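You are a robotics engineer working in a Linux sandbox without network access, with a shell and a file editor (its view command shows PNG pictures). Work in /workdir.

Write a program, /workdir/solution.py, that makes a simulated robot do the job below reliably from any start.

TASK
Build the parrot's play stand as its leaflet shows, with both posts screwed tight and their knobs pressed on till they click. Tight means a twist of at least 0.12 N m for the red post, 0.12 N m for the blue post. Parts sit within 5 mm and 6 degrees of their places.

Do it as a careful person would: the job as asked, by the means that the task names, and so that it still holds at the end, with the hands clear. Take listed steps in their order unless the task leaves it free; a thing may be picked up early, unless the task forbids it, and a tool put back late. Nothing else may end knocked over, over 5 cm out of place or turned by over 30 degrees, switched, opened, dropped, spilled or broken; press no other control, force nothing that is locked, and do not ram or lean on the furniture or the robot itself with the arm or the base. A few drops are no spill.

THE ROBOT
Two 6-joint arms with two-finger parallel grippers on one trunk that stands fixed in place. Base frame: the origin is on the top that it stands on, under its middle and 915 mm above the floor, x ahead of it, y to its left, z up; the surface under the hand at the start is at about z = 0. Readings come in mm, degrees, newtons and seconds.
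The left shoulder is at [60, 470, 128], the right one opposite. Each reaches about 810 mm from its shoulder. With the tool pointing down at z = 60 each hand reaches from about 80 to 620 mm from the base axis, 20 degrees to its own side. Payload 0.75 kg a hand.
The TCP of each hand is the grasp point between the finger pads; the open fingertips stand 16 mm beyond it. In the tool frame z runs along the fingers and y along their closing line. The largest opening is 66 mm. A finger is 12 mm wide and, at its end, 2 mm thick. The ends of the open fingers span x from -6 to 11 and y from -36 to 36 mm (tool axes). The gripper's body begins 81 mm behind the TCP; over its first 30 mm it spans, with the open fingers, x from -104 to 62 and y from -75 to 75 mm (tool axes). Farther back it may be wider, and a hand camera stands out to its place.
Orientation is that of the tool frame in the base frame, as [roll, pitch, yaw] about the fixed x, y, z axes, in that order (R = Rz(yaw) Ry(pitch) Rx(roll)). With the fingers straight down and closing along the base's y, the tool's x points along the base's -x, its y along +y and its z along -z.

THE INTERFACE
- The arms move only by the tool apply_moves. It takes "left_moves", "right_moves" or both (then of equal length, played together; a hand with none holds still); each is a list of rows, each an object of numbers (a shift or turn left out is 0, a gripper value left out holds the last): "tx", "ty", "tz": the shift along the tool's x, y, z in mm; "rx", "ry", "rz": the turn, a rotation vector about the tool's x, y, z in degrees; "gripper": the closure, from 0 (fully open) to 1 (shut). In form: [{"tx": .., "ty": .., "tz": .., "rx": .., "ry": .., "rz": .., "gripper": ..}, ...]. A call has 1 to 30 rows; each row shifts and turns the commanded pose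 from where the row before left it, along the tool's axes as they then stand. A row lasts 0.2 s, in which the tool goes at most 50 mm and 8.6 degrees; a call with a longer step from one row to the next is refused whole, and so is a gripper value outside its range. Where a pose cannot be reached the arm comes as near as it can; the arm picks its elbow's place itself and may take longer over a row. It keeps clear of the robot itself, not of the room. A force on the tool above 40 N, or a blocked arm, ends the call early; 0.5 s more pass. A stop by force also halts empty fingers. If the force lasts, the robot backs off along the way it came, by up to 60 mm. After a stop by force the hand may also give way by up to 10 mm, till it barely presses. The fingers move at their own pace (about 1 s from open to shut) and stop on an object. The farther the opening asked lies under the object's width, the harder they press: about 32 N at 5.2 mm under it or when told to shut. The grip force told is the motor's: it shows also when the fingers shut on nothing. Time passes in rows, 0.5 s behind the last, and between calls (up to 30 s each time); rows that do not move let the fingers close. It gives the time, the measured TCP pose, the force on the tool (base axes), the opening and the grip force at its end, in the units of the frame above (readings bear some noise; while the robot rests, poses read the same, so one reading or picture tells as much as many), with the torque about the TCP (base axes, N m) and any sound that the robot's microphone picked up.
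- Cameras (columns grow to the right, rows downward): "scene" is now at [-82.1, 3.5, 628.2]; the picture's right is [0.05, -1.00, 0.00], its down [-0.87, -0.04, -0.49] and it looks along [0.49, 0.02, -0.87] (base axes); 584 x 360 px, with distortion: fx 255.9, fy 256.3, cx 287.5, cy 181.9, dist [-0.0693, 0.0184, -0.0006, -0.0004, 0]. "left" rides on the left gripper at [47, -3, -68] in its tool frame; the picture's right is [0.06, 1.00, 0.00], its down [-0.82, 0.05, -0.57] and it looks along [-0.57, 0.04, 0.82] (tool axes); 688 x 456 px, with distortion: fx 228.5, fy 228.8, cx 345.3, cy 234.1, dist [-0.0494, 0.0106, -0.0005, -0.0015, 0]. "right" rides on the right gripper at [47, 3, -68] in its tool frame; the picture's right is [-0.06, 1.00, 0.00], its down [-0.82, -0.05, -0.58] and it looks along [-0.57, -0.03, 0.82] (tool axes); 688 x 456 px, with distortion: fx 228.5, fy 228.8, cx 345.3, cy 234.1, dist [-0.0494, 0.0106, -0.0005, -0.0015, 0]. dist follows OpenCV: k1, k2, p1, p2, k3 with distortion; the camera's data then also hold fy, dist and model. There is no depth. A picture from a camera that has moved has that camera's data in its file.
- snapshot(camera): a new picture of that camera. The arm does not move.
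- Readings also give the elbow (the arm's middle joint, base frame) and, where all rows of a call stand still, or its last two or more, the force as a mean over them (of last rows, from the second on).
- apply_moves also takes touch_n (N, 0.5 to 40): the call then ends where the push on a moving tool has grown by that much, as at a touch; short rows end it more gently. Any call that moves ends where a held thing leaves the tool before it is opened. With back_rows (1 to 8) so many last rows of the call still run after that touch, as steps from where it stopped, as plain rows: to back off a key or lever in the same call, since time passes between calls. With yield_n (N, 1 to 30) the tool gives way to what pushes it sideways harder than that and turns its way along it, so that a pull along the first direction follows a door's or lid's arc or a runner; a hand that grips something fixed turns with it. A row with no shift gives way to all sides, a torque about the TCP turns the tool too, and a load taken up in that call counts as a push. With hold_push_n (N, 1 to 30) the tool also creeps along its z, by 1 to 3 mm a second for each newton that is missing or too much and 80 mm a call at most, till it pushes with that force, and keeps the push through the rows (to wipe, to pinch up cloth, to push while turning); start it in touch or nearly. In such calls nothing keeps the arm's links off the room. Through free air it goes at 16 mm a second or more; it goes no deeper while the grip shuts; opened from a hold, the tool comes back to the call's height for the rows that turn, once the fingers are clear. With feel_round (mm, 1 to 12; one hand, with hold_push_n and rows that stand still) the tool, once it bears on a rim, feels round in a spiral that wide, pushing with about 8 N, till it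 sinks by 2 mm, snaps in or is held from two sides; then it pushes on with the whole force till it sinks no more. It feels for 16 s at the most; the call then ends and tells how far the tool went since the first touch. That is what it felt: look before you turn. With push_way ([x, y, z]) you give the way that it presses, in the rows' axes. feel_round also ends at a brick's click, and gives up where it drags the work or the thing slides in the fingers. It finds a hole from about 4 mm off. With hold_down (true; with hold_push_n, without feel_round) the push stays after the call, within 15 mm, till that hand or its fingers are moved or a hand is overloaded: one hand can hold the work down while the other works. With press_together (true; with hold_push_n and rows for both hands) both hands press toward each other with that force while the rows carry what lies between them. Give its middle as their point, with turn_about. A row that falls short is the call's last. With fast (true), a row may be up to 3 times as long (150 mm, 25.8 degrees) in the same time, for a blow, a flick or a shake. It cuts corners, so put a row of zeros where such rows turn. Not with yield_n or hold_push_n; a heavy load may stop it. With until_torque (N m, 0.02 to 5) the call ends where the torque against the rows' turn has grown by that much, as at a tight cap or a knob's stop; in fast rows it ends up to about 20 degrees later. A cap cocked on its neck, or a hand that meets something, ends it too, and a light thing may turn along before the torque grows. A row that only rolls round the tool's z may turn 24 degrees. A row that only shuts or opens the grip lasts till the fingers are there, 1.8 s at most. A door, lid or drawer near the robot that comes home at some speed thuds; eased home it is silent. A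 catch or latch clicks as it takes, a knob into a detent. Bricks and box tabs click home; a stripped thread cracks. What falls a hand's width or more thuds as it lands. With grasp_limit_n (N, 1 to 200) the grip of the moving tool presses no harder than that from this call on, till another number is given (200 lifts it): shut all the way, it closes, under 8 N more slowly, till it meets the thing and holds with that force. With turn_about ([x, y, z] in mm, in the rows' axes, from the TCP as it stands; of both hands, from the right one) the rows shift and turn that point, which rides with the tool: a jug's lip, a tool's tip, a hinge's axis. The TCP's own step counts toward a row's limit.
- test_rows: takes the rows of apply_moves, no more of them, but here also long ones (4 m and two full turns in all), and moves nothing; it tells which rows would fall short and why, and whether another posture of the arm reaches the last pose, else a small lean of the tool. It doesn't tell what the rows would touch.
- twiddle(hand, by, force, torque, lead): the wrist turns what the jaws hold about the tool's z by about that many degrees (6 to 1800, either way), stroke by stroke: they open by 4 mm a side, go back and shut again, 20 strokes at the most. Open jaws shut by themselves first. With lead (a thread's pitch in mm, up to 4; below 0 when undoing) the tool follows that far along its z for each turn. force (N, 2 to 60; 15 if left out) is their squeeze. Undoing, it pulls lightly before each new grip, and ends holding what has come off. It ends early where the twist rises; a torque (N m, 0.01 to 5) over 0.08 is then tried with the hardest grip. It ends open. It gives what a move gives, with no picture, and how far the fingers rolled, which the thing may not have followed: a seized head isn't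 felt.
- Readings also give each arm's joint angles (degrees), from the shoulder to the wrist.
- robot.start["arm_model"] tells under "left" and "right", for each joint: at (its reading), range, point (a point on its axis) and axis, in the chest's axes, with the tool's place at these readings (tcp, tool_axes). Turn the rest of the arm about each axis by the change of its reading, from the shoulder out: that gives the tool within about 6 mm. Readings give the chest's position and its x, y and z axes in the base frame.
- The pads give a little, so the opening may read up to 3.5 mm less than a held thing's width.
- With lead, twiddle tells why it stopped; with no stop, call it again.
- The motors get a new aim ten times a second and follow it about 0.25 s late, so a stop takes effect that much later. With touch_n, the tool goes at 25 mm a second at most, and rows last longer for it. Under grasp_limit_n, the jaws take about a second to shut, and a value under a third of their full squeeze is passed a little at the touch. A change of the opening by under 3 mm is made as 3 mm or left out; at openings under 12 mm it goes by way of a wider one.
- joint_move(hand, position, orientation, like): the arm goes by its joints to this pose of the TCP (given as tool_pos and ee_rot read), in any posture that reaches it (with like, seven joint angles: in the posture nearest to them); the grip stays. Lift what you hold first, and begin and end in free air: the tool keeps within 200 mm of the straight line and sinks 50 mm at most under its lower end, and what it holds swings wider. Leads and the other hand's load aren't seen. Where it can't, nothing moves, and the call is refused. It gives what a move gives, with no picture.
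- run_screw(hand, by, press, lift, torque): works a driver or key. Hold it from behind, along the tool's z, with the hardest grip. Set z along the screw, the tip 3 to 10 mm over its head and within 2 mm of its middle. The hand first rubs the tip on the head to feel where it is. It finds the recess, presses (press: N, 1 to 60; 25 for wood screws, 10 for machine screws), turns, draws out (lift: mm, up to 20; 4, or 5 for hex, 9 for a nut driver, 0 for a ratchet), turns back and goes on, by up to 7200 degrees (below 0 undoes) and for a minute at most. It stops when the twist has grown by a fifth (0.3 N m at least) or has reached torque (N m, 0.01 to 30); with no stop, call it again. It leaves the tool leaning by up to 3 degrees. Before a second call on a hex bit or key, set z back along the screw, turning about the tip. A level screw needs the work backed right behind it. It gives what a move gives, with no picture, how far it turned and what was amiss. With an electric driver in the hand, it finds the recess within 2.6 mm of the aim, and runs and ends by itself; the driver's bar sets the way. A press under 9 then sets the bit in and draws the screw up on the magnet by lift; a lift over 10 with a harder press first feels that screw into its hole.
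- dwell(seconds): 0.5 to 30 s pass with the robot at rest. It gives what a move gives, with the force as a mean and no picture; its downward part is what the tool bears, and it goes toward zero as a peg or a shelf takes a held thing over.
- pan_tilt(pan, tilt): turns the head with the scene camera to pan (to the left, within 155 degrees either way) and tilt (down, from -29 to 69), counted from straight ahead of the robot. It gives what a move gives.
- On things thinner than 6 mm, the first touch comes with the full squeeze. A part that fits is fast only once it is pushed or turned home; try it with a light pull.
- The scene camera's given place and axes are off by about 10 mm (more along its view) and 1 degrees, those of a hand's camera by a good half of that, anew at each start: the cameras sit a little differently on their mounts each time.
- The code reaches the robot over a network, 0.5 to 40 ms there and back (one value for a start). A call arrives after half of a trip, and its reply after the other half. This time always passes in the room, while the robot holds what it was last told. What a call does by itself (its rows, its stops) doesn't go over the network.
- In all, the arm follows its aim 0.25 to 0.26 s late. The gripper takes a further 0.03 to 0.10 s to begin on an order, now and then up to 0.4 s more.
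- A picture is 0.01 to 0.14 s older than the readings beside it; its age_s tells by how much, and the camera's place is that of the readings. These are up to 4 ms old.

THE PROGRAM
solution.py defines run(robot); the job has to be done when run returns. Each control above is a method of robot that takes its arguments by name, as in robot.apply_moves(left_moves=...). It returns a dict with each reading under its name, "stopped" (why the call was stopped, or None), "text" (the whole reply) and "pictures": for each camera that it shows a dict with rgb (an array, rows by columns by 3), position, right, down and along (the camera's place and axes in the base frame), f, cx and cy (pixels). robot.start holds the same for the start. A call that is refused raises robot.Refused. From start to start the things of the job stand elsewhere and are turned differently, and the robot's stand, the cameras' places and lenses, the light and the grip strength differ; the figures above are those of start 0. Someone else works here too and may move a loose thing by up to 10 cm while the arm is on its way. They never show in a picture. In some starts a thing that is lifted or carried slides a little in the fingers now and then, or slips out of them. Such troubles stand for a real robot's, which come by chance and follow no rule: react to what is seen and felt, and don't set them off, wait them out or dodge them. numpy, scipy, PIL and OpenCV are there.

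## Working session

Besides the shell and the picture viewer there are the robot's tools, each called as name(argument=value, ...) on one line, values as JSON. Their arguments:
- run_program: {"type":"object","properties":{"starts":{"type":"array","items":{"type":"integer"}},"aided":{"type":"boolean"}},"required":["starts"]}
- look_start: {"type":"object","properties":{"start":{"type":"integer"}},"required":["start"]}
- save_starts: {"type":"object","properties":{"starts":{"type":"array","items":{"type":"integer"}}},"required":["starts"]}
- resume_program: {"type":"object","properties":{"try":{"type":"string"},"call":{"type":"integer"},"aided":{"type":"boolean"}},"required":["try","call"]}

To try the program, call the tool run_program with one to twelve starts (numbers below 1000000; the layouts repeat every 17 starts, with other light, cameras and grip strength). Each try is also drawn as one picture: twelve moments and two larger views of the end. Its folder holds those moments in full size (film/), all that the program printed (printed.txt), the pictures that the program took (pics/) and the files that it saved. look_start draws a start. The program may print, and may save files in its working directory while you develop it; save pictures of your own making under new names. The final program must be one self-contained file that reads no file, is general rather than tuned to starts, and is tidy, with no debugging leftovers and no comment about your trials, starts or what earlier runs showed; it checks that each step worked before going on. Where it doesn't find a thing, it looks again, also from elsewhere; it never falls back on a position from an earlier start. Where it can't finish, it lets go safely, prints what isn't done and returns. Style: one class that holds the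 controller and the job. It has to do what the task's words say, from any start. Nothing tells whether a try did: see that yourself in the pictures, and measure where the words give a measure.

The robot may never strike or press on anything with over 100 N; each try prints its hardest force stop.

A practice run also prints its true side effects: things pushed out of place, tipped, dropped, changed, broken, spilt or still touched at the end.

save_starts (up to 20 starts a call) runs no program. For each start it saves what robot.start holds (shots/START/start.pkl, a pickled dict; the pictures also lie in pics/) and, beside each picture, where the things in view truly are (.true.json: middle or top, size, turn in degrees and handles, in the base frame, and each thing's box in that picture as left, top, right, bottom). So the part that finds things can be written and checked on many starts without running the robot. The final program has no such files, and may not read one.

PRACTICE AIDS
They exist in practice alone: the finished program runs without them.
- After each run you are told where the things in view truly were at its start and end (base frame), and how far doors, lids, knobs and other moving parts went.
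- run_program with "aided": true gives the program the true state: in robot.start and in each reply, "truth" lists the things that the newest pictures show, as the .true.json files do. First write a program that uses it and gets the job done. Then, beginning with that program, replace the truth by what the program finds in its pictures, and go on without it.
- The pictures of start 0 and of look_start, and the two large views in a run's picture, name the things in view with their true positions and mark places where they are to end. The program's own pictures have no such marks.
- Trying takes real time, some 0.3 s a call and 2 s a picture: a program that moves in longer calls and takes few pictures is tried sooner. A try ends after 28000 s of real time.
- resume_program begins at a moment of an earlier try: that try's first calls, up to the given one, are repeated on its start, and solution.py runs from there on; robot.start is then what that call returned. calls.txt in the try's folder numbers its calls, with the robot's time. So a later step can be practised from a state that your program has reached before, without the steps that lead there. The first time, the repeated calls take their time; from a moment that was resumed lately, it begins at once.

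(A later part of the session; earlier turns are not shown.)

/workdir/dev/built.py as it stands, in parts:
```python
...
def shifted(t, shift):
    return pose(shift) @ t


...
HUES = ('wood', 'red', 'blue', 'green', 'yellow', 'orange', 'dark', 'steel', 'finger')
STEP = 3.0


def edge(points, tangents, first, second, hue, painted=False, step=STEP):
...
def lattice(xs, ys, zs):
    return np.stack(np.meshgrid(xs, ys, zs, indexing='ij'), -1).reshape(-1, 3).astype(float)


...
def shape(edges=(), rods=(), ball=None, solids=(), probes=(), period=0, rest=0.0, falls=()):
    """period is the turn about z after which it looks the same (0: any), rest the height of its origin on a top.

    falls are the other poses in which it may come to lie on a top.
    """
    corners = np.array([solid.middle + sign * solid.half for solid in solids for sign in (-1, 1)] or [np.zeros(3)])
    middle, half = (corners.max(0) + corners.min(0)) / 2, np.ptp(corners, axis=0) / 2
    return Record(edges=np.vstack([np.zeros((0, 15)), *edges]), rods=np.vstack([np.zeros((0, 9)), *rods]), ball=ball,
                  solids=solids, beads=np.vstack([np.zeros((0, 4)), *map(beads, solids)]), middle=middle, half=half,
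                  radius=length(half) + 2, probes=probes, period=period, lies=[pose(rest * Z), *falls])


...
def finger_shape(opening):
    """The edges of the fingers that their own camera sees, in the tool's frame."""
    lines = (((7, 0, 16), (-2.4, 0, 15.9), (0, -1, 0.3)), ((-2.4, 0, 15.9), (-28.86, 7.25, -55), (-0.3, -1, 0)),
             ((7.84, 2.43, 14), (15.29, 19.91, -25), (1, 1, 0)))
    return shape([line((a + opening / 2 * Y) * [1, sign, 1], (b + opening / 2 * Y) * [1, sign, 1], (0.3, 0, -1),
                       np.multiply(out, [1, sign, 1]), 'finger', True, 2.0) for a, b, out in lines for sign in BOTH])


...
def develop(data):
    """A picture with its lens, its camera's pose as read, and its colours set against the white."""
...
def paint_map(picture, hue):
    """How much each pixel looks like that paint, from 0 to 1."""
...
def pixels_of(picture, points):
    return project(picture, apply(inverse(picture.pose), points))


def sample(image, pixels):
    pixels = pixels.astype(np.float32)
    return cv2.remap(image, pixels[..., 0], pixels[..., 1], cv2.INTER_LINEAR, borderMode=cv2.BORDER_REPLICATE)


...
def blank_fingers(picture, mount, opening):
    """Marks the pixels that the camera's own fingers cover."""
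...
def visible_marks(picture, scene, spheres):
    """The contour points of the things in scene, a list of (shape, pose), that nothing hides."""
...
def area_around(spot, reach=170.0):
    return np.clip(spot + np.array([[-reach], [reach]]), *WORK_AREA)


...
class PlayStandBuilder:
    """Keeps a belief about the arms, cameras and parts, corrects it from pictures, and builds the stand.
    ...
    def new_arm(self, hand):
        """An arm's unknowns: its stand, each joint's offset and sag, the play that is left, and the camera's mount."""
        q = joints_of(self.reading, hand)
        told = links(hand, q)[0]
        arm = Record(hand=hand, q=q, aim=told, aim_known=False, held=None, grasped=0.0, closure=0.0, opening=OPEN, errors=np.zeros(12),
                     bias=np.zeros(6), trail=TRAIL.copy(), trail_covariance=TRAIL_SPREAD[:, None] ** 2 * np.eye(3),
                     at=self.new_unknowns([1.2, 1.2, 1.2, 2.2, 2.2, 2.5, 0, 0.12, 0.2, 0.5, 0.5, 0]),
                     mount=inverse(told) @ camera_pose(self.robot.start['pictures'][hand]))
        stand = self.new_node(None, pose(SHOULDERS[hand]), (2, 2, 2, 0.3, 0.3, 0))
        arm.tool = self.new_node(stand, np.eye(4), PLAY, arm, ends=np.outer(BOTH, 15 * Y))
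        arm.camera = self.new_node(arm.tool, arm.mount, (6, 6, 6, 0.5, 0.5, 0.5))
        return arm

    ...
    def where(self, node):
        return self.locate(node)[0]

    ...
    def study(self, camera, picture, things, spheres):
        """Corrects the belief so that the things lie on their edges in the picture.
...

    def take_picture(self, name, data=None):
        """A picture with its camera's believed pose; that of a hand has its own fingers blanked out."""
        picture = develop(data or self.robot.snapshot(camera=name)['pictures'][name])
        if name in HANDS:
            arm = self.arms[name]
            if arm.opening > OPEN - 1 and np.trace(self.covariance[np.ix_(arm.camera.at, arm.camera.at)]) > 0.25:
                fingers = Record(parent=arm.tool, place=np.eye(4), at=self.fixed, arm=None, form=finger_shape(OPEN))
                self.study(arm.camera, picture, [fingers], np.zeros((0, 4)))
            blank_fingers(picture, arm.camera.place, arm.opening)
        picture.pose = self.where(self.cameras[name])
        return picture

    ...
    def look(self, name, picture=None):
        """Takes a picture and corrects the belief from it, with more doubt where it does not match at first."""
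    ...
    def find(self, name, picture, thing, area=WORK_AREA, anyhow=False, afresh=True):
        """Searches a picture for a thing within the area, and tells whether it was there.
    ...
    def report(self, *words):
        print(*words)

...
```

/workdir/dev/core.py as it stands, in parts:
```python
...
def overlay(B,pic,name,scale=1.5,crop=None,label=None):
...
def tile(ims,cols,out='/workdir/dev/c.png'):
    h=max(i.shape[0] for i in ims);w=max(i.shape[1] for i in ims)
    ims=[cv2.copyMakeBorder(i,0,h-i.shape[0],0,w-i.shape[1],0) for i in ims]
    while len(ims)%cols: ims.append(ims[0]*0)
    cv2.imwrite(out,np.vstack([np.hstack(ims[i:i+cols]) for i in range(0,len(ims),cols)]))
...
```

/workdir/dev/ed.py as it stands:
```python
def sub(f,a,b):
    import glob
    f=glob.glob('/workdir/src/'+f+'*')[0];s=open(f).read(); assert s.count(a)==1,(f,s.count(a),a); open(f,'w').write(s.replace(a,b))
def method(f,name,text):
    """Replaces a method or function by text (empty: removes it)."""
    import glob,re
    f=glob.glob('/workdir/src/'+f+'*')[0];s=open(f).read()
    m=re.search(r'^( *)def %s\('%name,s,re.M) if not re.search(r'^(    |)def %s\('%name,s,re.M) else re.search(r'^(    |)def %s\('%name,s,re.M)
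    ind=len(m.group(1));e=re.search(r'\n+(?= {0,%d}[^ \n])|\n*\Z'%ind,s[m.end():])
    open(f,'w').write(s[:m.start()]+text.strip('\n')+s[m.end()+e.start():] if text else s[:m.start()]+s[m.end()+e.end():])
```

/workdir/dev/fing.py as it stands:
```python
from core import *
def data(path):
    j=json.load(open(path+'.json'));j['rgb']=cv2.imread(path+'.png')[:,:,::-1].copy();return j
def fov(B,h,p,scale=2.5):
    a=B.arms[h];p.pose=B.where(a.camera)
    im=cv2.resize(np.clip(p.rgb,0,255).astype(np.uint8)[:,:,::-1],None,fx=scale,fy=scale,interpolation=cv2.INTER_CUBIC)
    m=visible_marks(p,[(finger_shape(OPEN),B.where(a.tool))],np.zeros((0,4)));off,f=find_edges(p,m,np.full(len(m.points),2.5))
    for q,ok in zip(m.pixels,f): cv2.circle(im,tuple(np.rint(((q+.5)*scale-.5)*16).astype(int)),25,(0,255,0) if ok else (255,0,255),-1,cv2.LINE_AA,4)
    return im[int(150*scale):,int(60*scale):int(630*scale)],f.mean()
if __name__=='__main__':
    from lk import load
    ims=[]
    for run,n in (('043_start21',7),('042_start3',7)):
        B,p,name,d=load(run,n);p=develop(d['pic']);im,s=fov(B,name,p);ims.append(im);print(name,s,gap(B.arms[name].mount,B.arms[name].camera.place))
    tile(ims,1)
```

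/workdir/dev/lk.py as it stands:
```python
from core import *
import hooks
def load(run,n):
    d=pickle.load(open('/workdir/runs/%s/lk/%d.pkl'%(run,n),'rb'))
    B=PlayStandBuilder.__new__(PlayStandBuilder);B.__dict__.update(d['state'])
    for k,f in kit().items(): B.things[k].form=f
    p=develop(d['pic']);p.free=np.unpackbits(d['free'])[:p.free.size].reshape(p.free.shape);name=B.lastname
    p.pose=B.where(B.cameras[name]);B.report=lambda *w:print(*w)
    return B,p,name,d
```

View /workdir/dev/c.png

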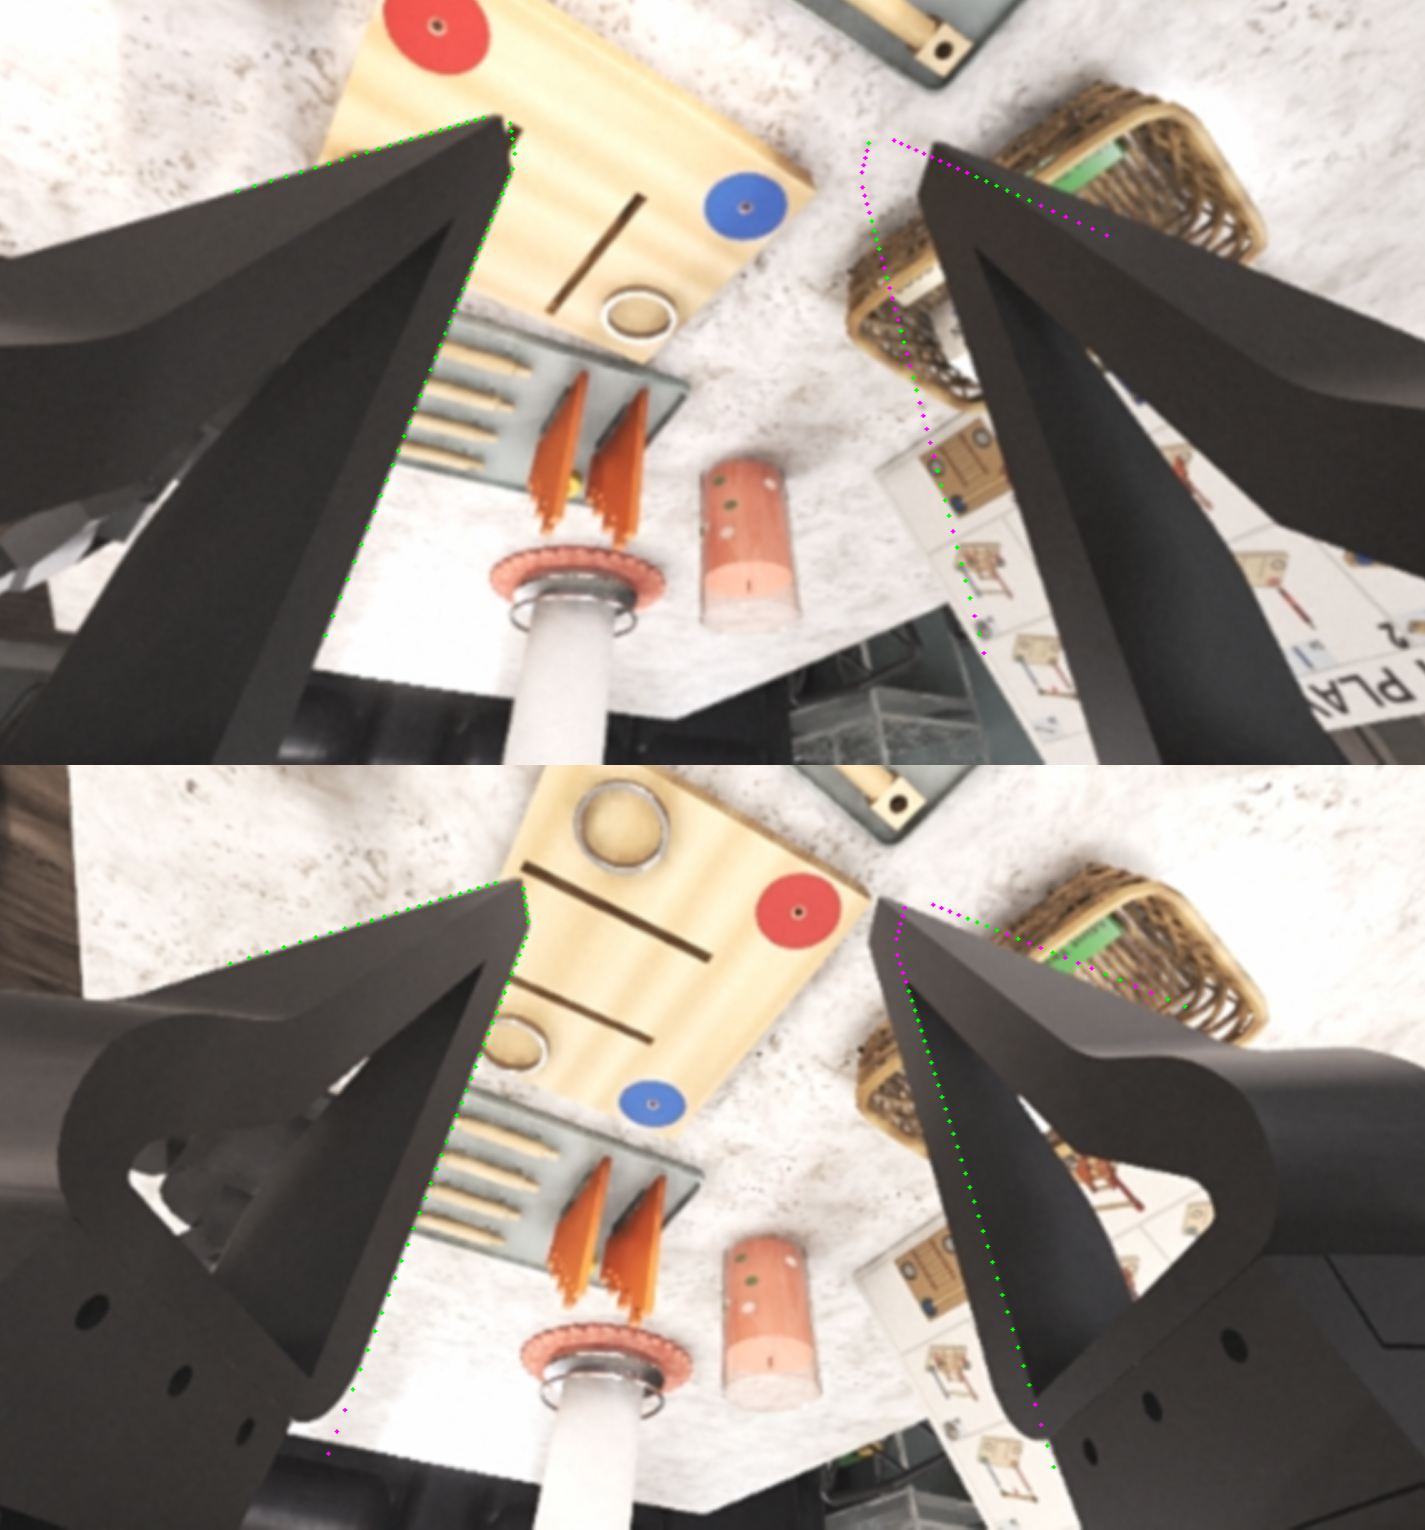

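```bash
cd /workdir; cat > /tmp/e.py <<'E'
import sys;sys.path.insert(0,'/workdir/dev')
from ed import *
method('f','take_picture','''
    def calibrate(self, arm, picture):
        """Finds how a hand's camera sits on its mount, from the dark fingers in its picture; tells whether they matched."""
        fingers = Record(parent=arm.tool, place=np.eye(4), at=self.fixed, arm=None, form=finger_shape(OPEN))
        picture.pose = arm.mount
        marks = visible_marks(picture, [(fingers.form, fingers.place)], NO_SPHERES)
        shifts = lattice(*[np.arange(-16.5, 17, 1.5)] * 3)
        pixels = pixels_of(picture, marks.points - shifts[:, None])
        contrast = sample(picture.light, pixels + 4 * marks.normals) - sample(picture.light, pixels - 4 * marks.normals)
        best = shifts[np.minimum(contrast, 1).mean(1).argmax()]
        self.put(arm.camera, shifted(arm.mount, best), (1.5, 1.5, 1.5, 0.5, 0.5, 0.5), arm.tool)
        self.study(arm.camera, picture, [fingers], NO_SPHERES)
        self.report('mount', arm.hand, best, gap(arm.mount, arm.camera.place), fingers.share)
        return fingers.share > 0.8

    def take_picture(self, name, data=None):
        """A picture with its camera's believed pose; that of a hand has its own fingers blanked out."""
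        picture = develop(data or self.robot.snapshot(camera=name)['pictures'][name])
        if name in HANDS:
            arm = self.arms[name]
            if self.surveying and not arm.calibrated:
                arm.calibrated = self.calibrate(arm, picture)
            blank_fingers(picture, arm.camera.place, arm.opening)
        picture.pose = self.where(self.cameras[name])
        return picture
''')
sub('f',"aim_known=False, held=None,","aim_known=False, calibrated=False, held=None,")
sub('b',"STEP = 3.0\n","STEP = 3.0\nNO_SPHERES = np.zeros((0, 4))\n")
sub('b',"np.vstack([np.zeros((0, 4)), *map(beads, solids)])","np.vstack([NO_SPHERES, *map(beads, solids)])")
E
python3 /tmp/e.py; cd dev; cat > fing2.py <<'E'
from fing import *
import glob
class F: pass
ims=[]
base=pickle.load(open('/workdir/shots/0/start.pkl','rb'))
for d in sorted(glob.glob('/workdir/shots/*/pics'))+sorted(glob.glob('/workdir/runs/04[23]*/pics')):
    r=F();r.start=dict(base) if 'runs' in d else pickle.load(open(d[:-4]+'start.pkl','rb'))
    B=PlayStandBuilder(r);o=d[9:-5]
    for h in HANDS:
        if 'runs' in d:
            from lk import load
            run=d.split('/')[3];B0=load(run,sorted(int(f[:-4]) for f in os.listdir(d[:-4]+'lk'))[0])[0]
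            B.arms[h].mount=B0.arms[h].mount;dat=data(d+'/000_'+h);old=gap(B0.arms[h].mount,B0.arms[h].camera.place)[:3].round(1)
        else: dat=r.start['pictures'][h];old=''
        L=[];B.report=lambda *w:L.append(w);t=time.time();B.take_picture(h,dat)
        o+=' | %s %s %.2f %s'%(h[0],L[0][3].round(1),L[0][4],old)
    print(o)
print(time.time()-t)
E
python3 fing2.py | sed 's/  */ /g'
```

```text
shots/0 | l [ 1.9 3. -3.4 -0.2 0.7 0.2] 1.00 | r [-9.2 -3.8 4.5 0.1 0.5 0.1] 0.98 
shots/1 | l [-8.2 0.8 6.1 0.5 -0.2 0.4] 0.94 | r [ 2.3 -2.6 -1.1 -0.2 0.3 0.1] 0.86 
shots/10 | l [-6.5 1.2 5.9 0.3 0.1 -0.2] 0.94 | r [-5.3 -2.8 6.9 0.3 0.2 -0.1] 0.95 
shots/11 | l [ 7.3 -9. -7. 0.2 0.5 -0.4] 0.98 | r [-7. -1.8 13. -0.2 0.5 0. ] 0.95 
shots/12 | l [-4.3 -0.5 -3.7 -0.6 0.4 -0.2] 0.99 | r [ 4.2 2.4 3. -1. 0.6 0.8] 0.86 
shots/13 | l [-10.4 0.3 6.3 -0.2 0.1 -0.3] 0.95 | r [0.2 1.8 7.1 0.1 0.3 0. ] 0.98 
shots/14 | l [ 1.7 -1.4 -5.4 0.3 0.4 -0.2] 0.73 | r [-4. -1.8 -1.8 -0.1 0.6 0.1] 0.96 
shots/15 | l [-4.7 4.4 5.4 -0.1 0.4 -0.2] 0.98 | r [-4.5 -1.7 3.5 0. 0.4 -0.2] 0.98 
shots/16 | l [-6. -3.2 -7.4 -0.1 0.2 0. ] 0.98 | r [ 3.6 4.6 -4. 0.1 0. 0.4] 0.99 
shots/2 | l [-6.2 -3. -4.7 -0.5 -0. 0.8] 0.60 | r [-1.5 -4. 2.4 0.2 0.1 0.3] 0.98 
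shots/3 | l [ 6.8 3.1 -11.1 0. 0.6 0.2] 0.79 | r [ 0.8 7. 1.8 -0. 0. -0. ] 0.98 
shots/4 | l [-4.6 -3.3 11.4 -0. 0.1 0. ] 0.73 | r [-3.6 4.6 -5.8 -0.2 -0. 0.1] 0.96 
shots/5 | l [ 3.1 1.6 -3.4 -0.6 0.4 -0.1] 1.00 | r [-1. -2. -5.2 0. 0.8 0.5] 0.98 
shots/6 | l [-7.5 -2.4 -0.4 -0.5 0.1 -0.3] 0.98 | r [ 2.4 0.6 -5.6 0.7 0.4 -0.4] 0.96 
shots/7 | l [ 6.7 6.3 2.1 0.2 0.5 -0.2] 0.81 | r [-4. -5.5 1.2 -0.3 -0.1 0.2] 0.98 
shots/8 | l [ 6.3 -3.7 -5.3 0.5 0.4 -0. ] 0.62 | r [ 0.8 3. -7.5 0.1 0.3 -0.2] 0.94 
shots/9 | l [12.1 2.6 -7.5 0. 0.1 0. ] 0.51 | r [-2.6 -0.2 -3.1 -0. 0.1 0.3] 0.96 
runs/042_start17 | l [-7.3 3.9 4.2 -0.4 0.4 0.2] 0.86 [-7.3 3.8 4.2] | r [ 0.1 0.2 -6. 0.3 0.5 -0.2] 0.98 [ 0. 0.2 -5.9]
runs/042_start29 | l [ 2.5 -3.2 -9.2 0. 0.3 0.6] 0.65 [ 1.8 -3.8 -8.2] | r [ 1.9 -3.1 -8.4 -0.2 0.2 0.1] 0.98 [ 1.8 -3.1 -7.8]
runs/042_start3 | l [ 6.8 3.1 -11.1 0. 0.6 0.2] 0.79 [ 2.7 0.9 -2.6] | r [ 0.8 7. 1.8 -0. 0. -0. ] 0.98 [0.8 6.9 2. ]
runs/042_start5 | l [ 3.1 1.6 -3.4 -0.6 0.4 -0.1] 1.00 [ 3. 1.5 -3.5] | r [-1. -2. -5.2 -0. 0.8 0.5] 0.98 [-1. -2. -5.1]
runs/042_start6 | l [-7.5 -2.4 -0.4 -0.5 0.1 -0.3] 0.98 [-7.5 -2.5 -0.4] | r [ 2.4 0.6 -5.6 0.7 0.4 -0.4] 0.96 [ 2.4 0.6 -5.4]
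runs/042_start7 | l [ 6.7 6.3 2.1 0.2 0.5 -0.3] 0.81 [2.9 4.4 7.8] | r [-4. -5.5 1.2 -0.3 -0.1 0.2] 0.98 [-4. -5.5 1.2]
runs/043_start18 | l [-4. -4.5 8.6 -0.2 -0. 0.1] 0.74 [ 0. -1.7 -0.1] | r [-5.6 1.6 -0. 0.6 0.1 0.1] 0.87 [-5.6 1.5 -0. ]
runs/043_start19 | l [ 1.7 1.6 -6.8 -0. 0.3 -0.1] 0.99 [ 1.7 1.6 -7. ] | r [ 2.8 1.4 -14.1 0. -0.3 -0.2] 0.98 [ 2.8 1.4 -13.2]
runs/043_start20 | l [ 0.1 -2.2 0.3 -0.3 0.3 -0.2] 0.81 [-0.4 -2.8 0.3] | r [-9.1 5.2 7.1 -0.1 0.2 0.2] 0.94 [-9.1 5.2 6.9]
runs/043_start21 | l [ 9.1 7.2 -15.4 0.3 0.1 -0.1] 0.53 [ 5.5 4.8 -8.5] | r [ 3.8 2.9 -14.4 0.1 0.2 -0. ] 0.98 [ 3.7 2.9 -13.5]
runs/043_start23 | l [-6.7 0.7 9.5 0.2 0.2 -0.5] 0.92 [-6.8 0.7 9.5] | r [-0.4 3.3 -4.2 -0.6 0.4 0.3] 0.97 [-0.4 3.3 -4.4]
runs/043_start25 | l [-5.3 3.5 7.1 -0.3 0.4 -0.1] 0.68 [-5.7 3. 7. ] | r [-4.8 -0.1 -8. 0.1 0.3 -0.5] 0.99 [-4.8 -0.1 -8. ]
runs/043_start26 | l [ 3.8 0.6 -15.6 -0. 0. 0.1] 0.48 [-0.7 -2.3 -5.4] | r [-6. 8.8 8.5 0.8 0.3 -0.6] 0.94 [-6. 8.7 8.3]
runs/043_start27 | l [ -1.1 12.8 -16. -0.2 -0.3 0.2] 0.49 [-11.1 2.9 10.3] | r [ 7.2 0. -9.8 -0.1 0.6 -0.1] 0.97 [ 7.2 -0. -10.4]
runs/043_start28 | l [ 8.2 -2.5 -5.2 0.2 0.7 -0. ] 0.98 [ 8. -2.3 -5. ] | r [-0.1 -3. -3.6 -0.2 0.4 0.1] 0.98 [-0.1 -3. -3.7]
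runs/043_start6 | l [-7.5 -2.4 -0.4 -0.5 0.1 -0.3] 0.98 [-7.5 -2.5 -0.4] | r [ 2.4 0.6 -5.6 0.7 0.4 -0.4] 0.96 [ 2.4 0.6 -5.4]
0.16852760314941406
```

```bash
cd /workdir/dev; cat > /tmp/t2.py <<'E'
import sys;sys.path.insert(0,'/workdir/dev')
from fing import *
from lk import load
class F: pass
ims=[]
for run in ('043_start27','043_start26','043_start21','043_start25'):
    r=F();r.start=pickle.load(open('/workdir/shots/0/start.pkl','rb'));B=PlayStandBuilder(r)
    B.arms['left'].mount=load(run,7)[0].arms['left'].mount;dat=data('/workdir/runs/%s/pics/000_left'%run);B.take_picture('left',dat)
    ims.append(fov(B,'left',develop(dat),1.3)[0])
tile(ims,2)
E
python3 /tmp/t2.py
```

```text
mount left [ -1.5  13.5 -15. ] [ -1.07  12.76 -15.96  -0.24  -0.27   0.18] 0.49230769230769234
mount left [  4.5   1.5 -15. ] [  3.81   0.58 -15.59  -0.02   0.02   0.07] 0.4846153846153846
mount left [  9.    7.5 -15. ] [  9.12   7.19 -15.41   0.26   0.08  -0.09] 0.5307692307692308
mount left [-4.5  4.5  6. ] [-5.35  3.49  7.11 -0.29  0.43 -0.13] 0.6825396825396826
```

View /workdir/dev/c.png

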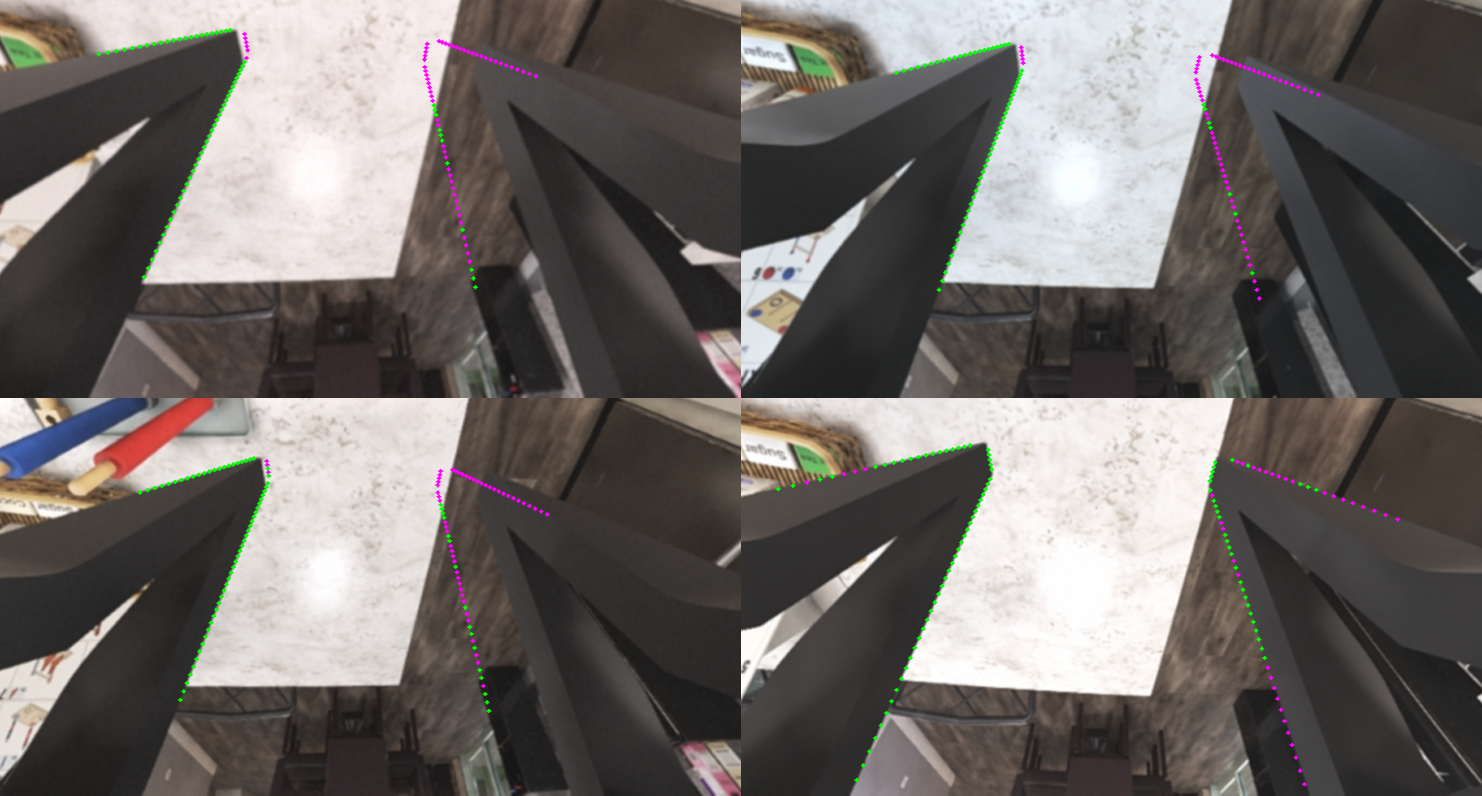

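```bash
cd /workdir/dev; cat > /tmp/t2.py <<'E'
import sys,glob;sys.path.insert(0,'/workdir/dev')
from fing import *
from lk import load
class F: pass
for d in sorted(glob.glob('/workdir/runs/04[23]*')):
    run=d.split('/')[-1];o=run[4:]
    for n in (7,9,12,14):
        B0,p,h,dd=load(run,n)
        r=F();r.start=pickle.load(open('/workdir/shots/0/start.pkl','rb'));B=PlayStandBuilder(r)
        B.arms[h].mount=B0.arms[h].mount;L=[];B.report=lambda *w:L.append(w);B.take_picture(h,dd['pic'])
        o+=' | %s %s %.2f'%(h[0],L[0][3][:3].round(1),L[0][4])
    print(o)
E
python3 /tmp/t2.py | sed 's/  */ /g'
```

```text
start17 | l [-7.3 4. 4.4] 0.92 | l [-7.1 4. 3.9] 0.91 | r [ 0.1 0.2 -5.4] 0.97 | r [ 0. 0.3 -5.7] 0.87
start29 | l [ 0. -5.9 -3.1] 0.97 | l [ 0.1 -5.9 -2.9] 0.93 | r [ 1.9 -3. -8.7] 0.97 | r [ 1.8 -3. -7.7] 0.98
start3 | l [ 6.5 2.9 -9.6] 0.94 | l [ 6.5 2.9 -9.4] 0.92 | r [0.8 7.1 2. ] 0.92 | r [0.9 7. 2. ] 0.98
start5 | l [ 3. 1.8 -3.4] 0.84 | l [ 3.1 1.8 -3.3] 0.95 | r [-1. -2. -5.1] 0.98 | r [-1. -2. -4.7] 0.93
start6 | l [-7.6 -2.3 -0.2] 0.91 | l [-7.5 -2.3 -0.2] 0.97 | r [ 2.4 0.6 -5.3] 0.98 | r [ 2.4 0.5 -5.1] 0.87
start7 | l [6.5 5.9 1.9] 0.98 | l [6.5 5.9 2.4] 0.98 | r [-4. -5.5 1.3] 0.98 | r [-4. -5.4 1.3] 0.95
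start18 | l [-0. -1.8 -0.1] 0.97 | l [ 0.1 -1.8 -0.3] 0.93 | r [-5.6 1.6 0.4] 0.98 | r [-5.5 1.5 0.2] 0.92
start19 | l [ 1.7 1.6 -7. ] 0.96 | l [ 1.7 1.5 -6.9] 0.99 | r [ 2.8 1.3 -13.3] 0.98 | r [ 2.9 1.5 -14.1] 0.98
start20 | l [-0.4 -2.8 0.4] 0.92 | l [-0.1 -2.9 -0. ] 0.92 | r [-9.1 5.1 6.9] 0.98 | r [-9.1 5.1 7. ] 0.95
start21 | l [-1.7 -0.2 6.9] 0.94 | l [-1.6 -0.2 6.9] 0.90 | r [ 3.9 2.8 -14.5] 1.00 | r [ 3.7 2.9 -13.6] 0.98
start23 | l [-6.8 0.8 9.4] 0.84 | l [-6.7 0.8 9.4] 0.89 | r [-0.3 3.3 -4.2] 0.96 | r [-0.3 3.4 -4.6] 0.99
start25 | l [-5.7 3.1 7. ] 0.88 | l [-5.5 3.2 7.1] 0.90 | r [-4.7 -0. -8.2] 0.96 | r [-4.8 -0.1 -7.8] 0.92
start26 | l [-6.6 -5.6 7.6] 0.94 | l [-6.6 -5.5 7.5] 0.95 | r [-5.9 8.8 8.4] 0.90 | r [-6. 8.8 8.4] 0.87
start27 | l [-11.2 2.9 10.6] 0.98 | l [-11.1 2.9 10.4] 0.90 | r [ 7.3 0. -10.2] 0.96 | r [ 7.2 -0. -9.8] 0.97
start28 | l [ 8.1 -2.5 -4.6] 0.88 | l [ 8.2 -2.5 -4.5] 0.87 | r [-0.1 -2.9 -3.4] 0.98 | r [-0.1 -2.9 -3.4] 0.93
start6 | l [-7.6 -2.3 -0.2] 0.90 | l [-7.5 -2.3 -0.2] 0.96 | r [ 2.5 0.6 -5.6] 0.94 | r [ 2.4 0.6 -5.1] 0.91
```

```bash
cd /workdir/dev; cat > /tmp/t2.py <<'E'
import sys,glob;sys.path.insert(0,'/workdir/dev')
from lk import *
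ims=[]
for run,n in (('043_start19',14),('043_start20',14)):
    B,p,h,d=load(run,n);B.look(h,p)
    for k in ('side 1','side 2'): B.find(h,p,B.things[k],area_around(np.array([340,-390.])))
    c=pixels_of(p,np.array([390,-375,70.]));cr=(c[0]-90,c[1]-80,c[0]+90,c[1]+80)
    ims.append(overlay(B,p,h,4,cr))
    m=cv2.resize((paint_map(p,'orange')*255).astype(np.uint8),None,fx=4,fy=4)[int(cr[1]*4):int(cr[3]*4),int(cr[0]*4):int(cr[2]*4)];ims.append(cv2.cvtColor(m,cv2.COLOR_GRAY2BGR))
    for z in (30,60,100):
        for x in (358,418):
            q=np.rint(pixels_of(p,np.array([x,-345,z*1.]))).astype(int);print(run,x,z,p.hue[q[1],q[0]].round(),p.strength[q[1],q[0]].round(2),p.rgb[q[1],q[0]].round())
tile(ims,2)
E
python3 /tmp/t2.py | grep -v cand
```

```text
043_start19 358 30 41.0 0.8 [220. 117.  65.]
043_start19 418 30 30.0 0.9 [191.  83.  49.]
043_start19 358 60 40.0 0.78 [222. 119.  67.]
043_start19 418 60 33.0 0.87 [217. 100.  58.]
043_start19 358 100 44.0 0.58 [221. 142.  91.]
043_start19 418 100 50.0 0.63 [247. 162.  96.]
043_start20 358 30 41.0 0.83 [191.  97.  53.]
043_start20 418 30 32.0 0.9 [172.  75.  43.]
043_start20 358 60 44.0 0.85 [190.  99.  51.]
043_start20 418 60 39.0 0.91 [190.  88.  46.]
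043_start20 358 100 46.0 0.34 [139. 108.  83.]
043_start20 418 100 34.0 0.36 [190. 138. 113.]
```

View /workdir/dev/c.png

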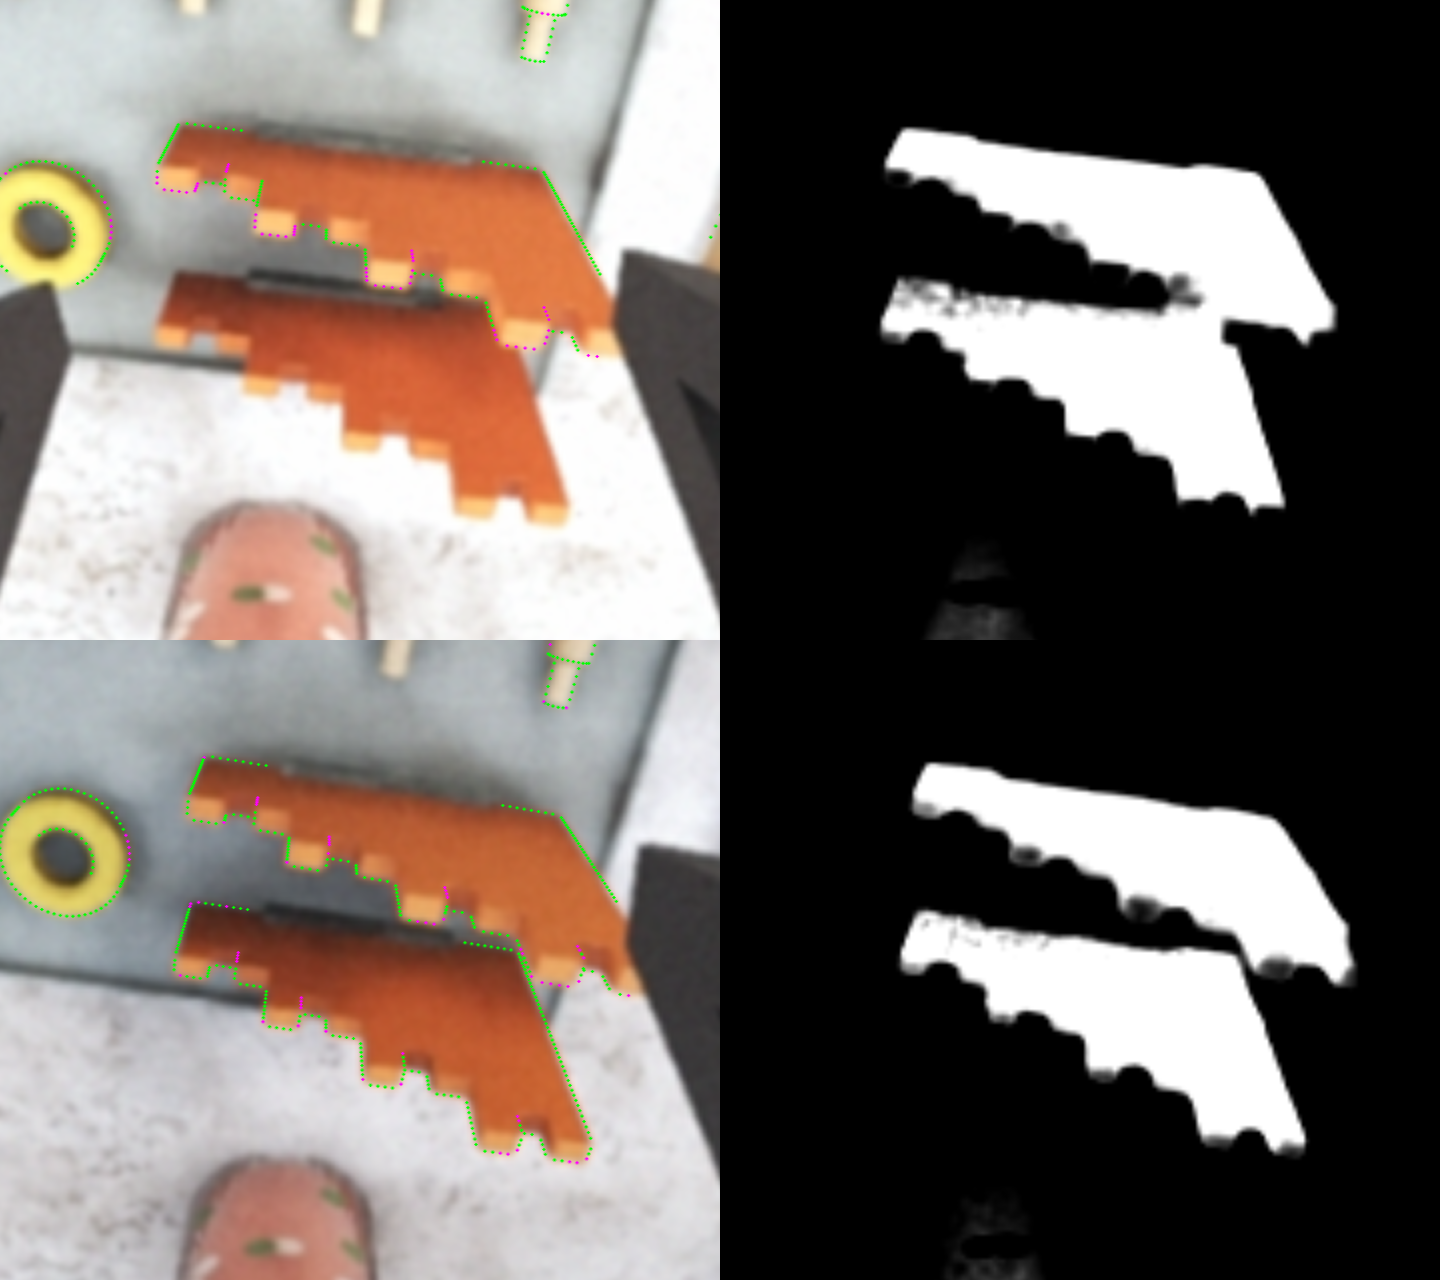

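```bash
cd /workdir && ls && wc -l src/*.py && df -h /workdir | tail -1 && ls runs | tail -15 && cat dev/dev_solution.py
```

```text
dev
pics
runs
shots
solution.py
src
src_035
src_038
src_042
src_old
start0
   113 src/a_geometry.py
   183 src/b_shapes.py
   110 src/c_parts.py
   177 src/d_vision.py
   151 src/e_arm.py
   335 src/f_belief.py
   258 src/g_motion.py
    65 src/h_survey.py
   322 src/i_handling.py
   218 src/j_job.py
  1932 total
/dev/vda        252G  9.6G   72G  12% /
042_start29
042_start3
042_start5
042_start6
042_start7
043_start18
043_start19
043_start20
043_start21
043_start23
043_start25
043_start26
043_start27
043_start28
043_start6
import sys; sys.path.insert(0,'/workdir/dev')
from hooks import *
def run(robot):
    B=Dev(robot);B.limit=1100;B.most_troubles=4
    B.guarded(B.run)
```

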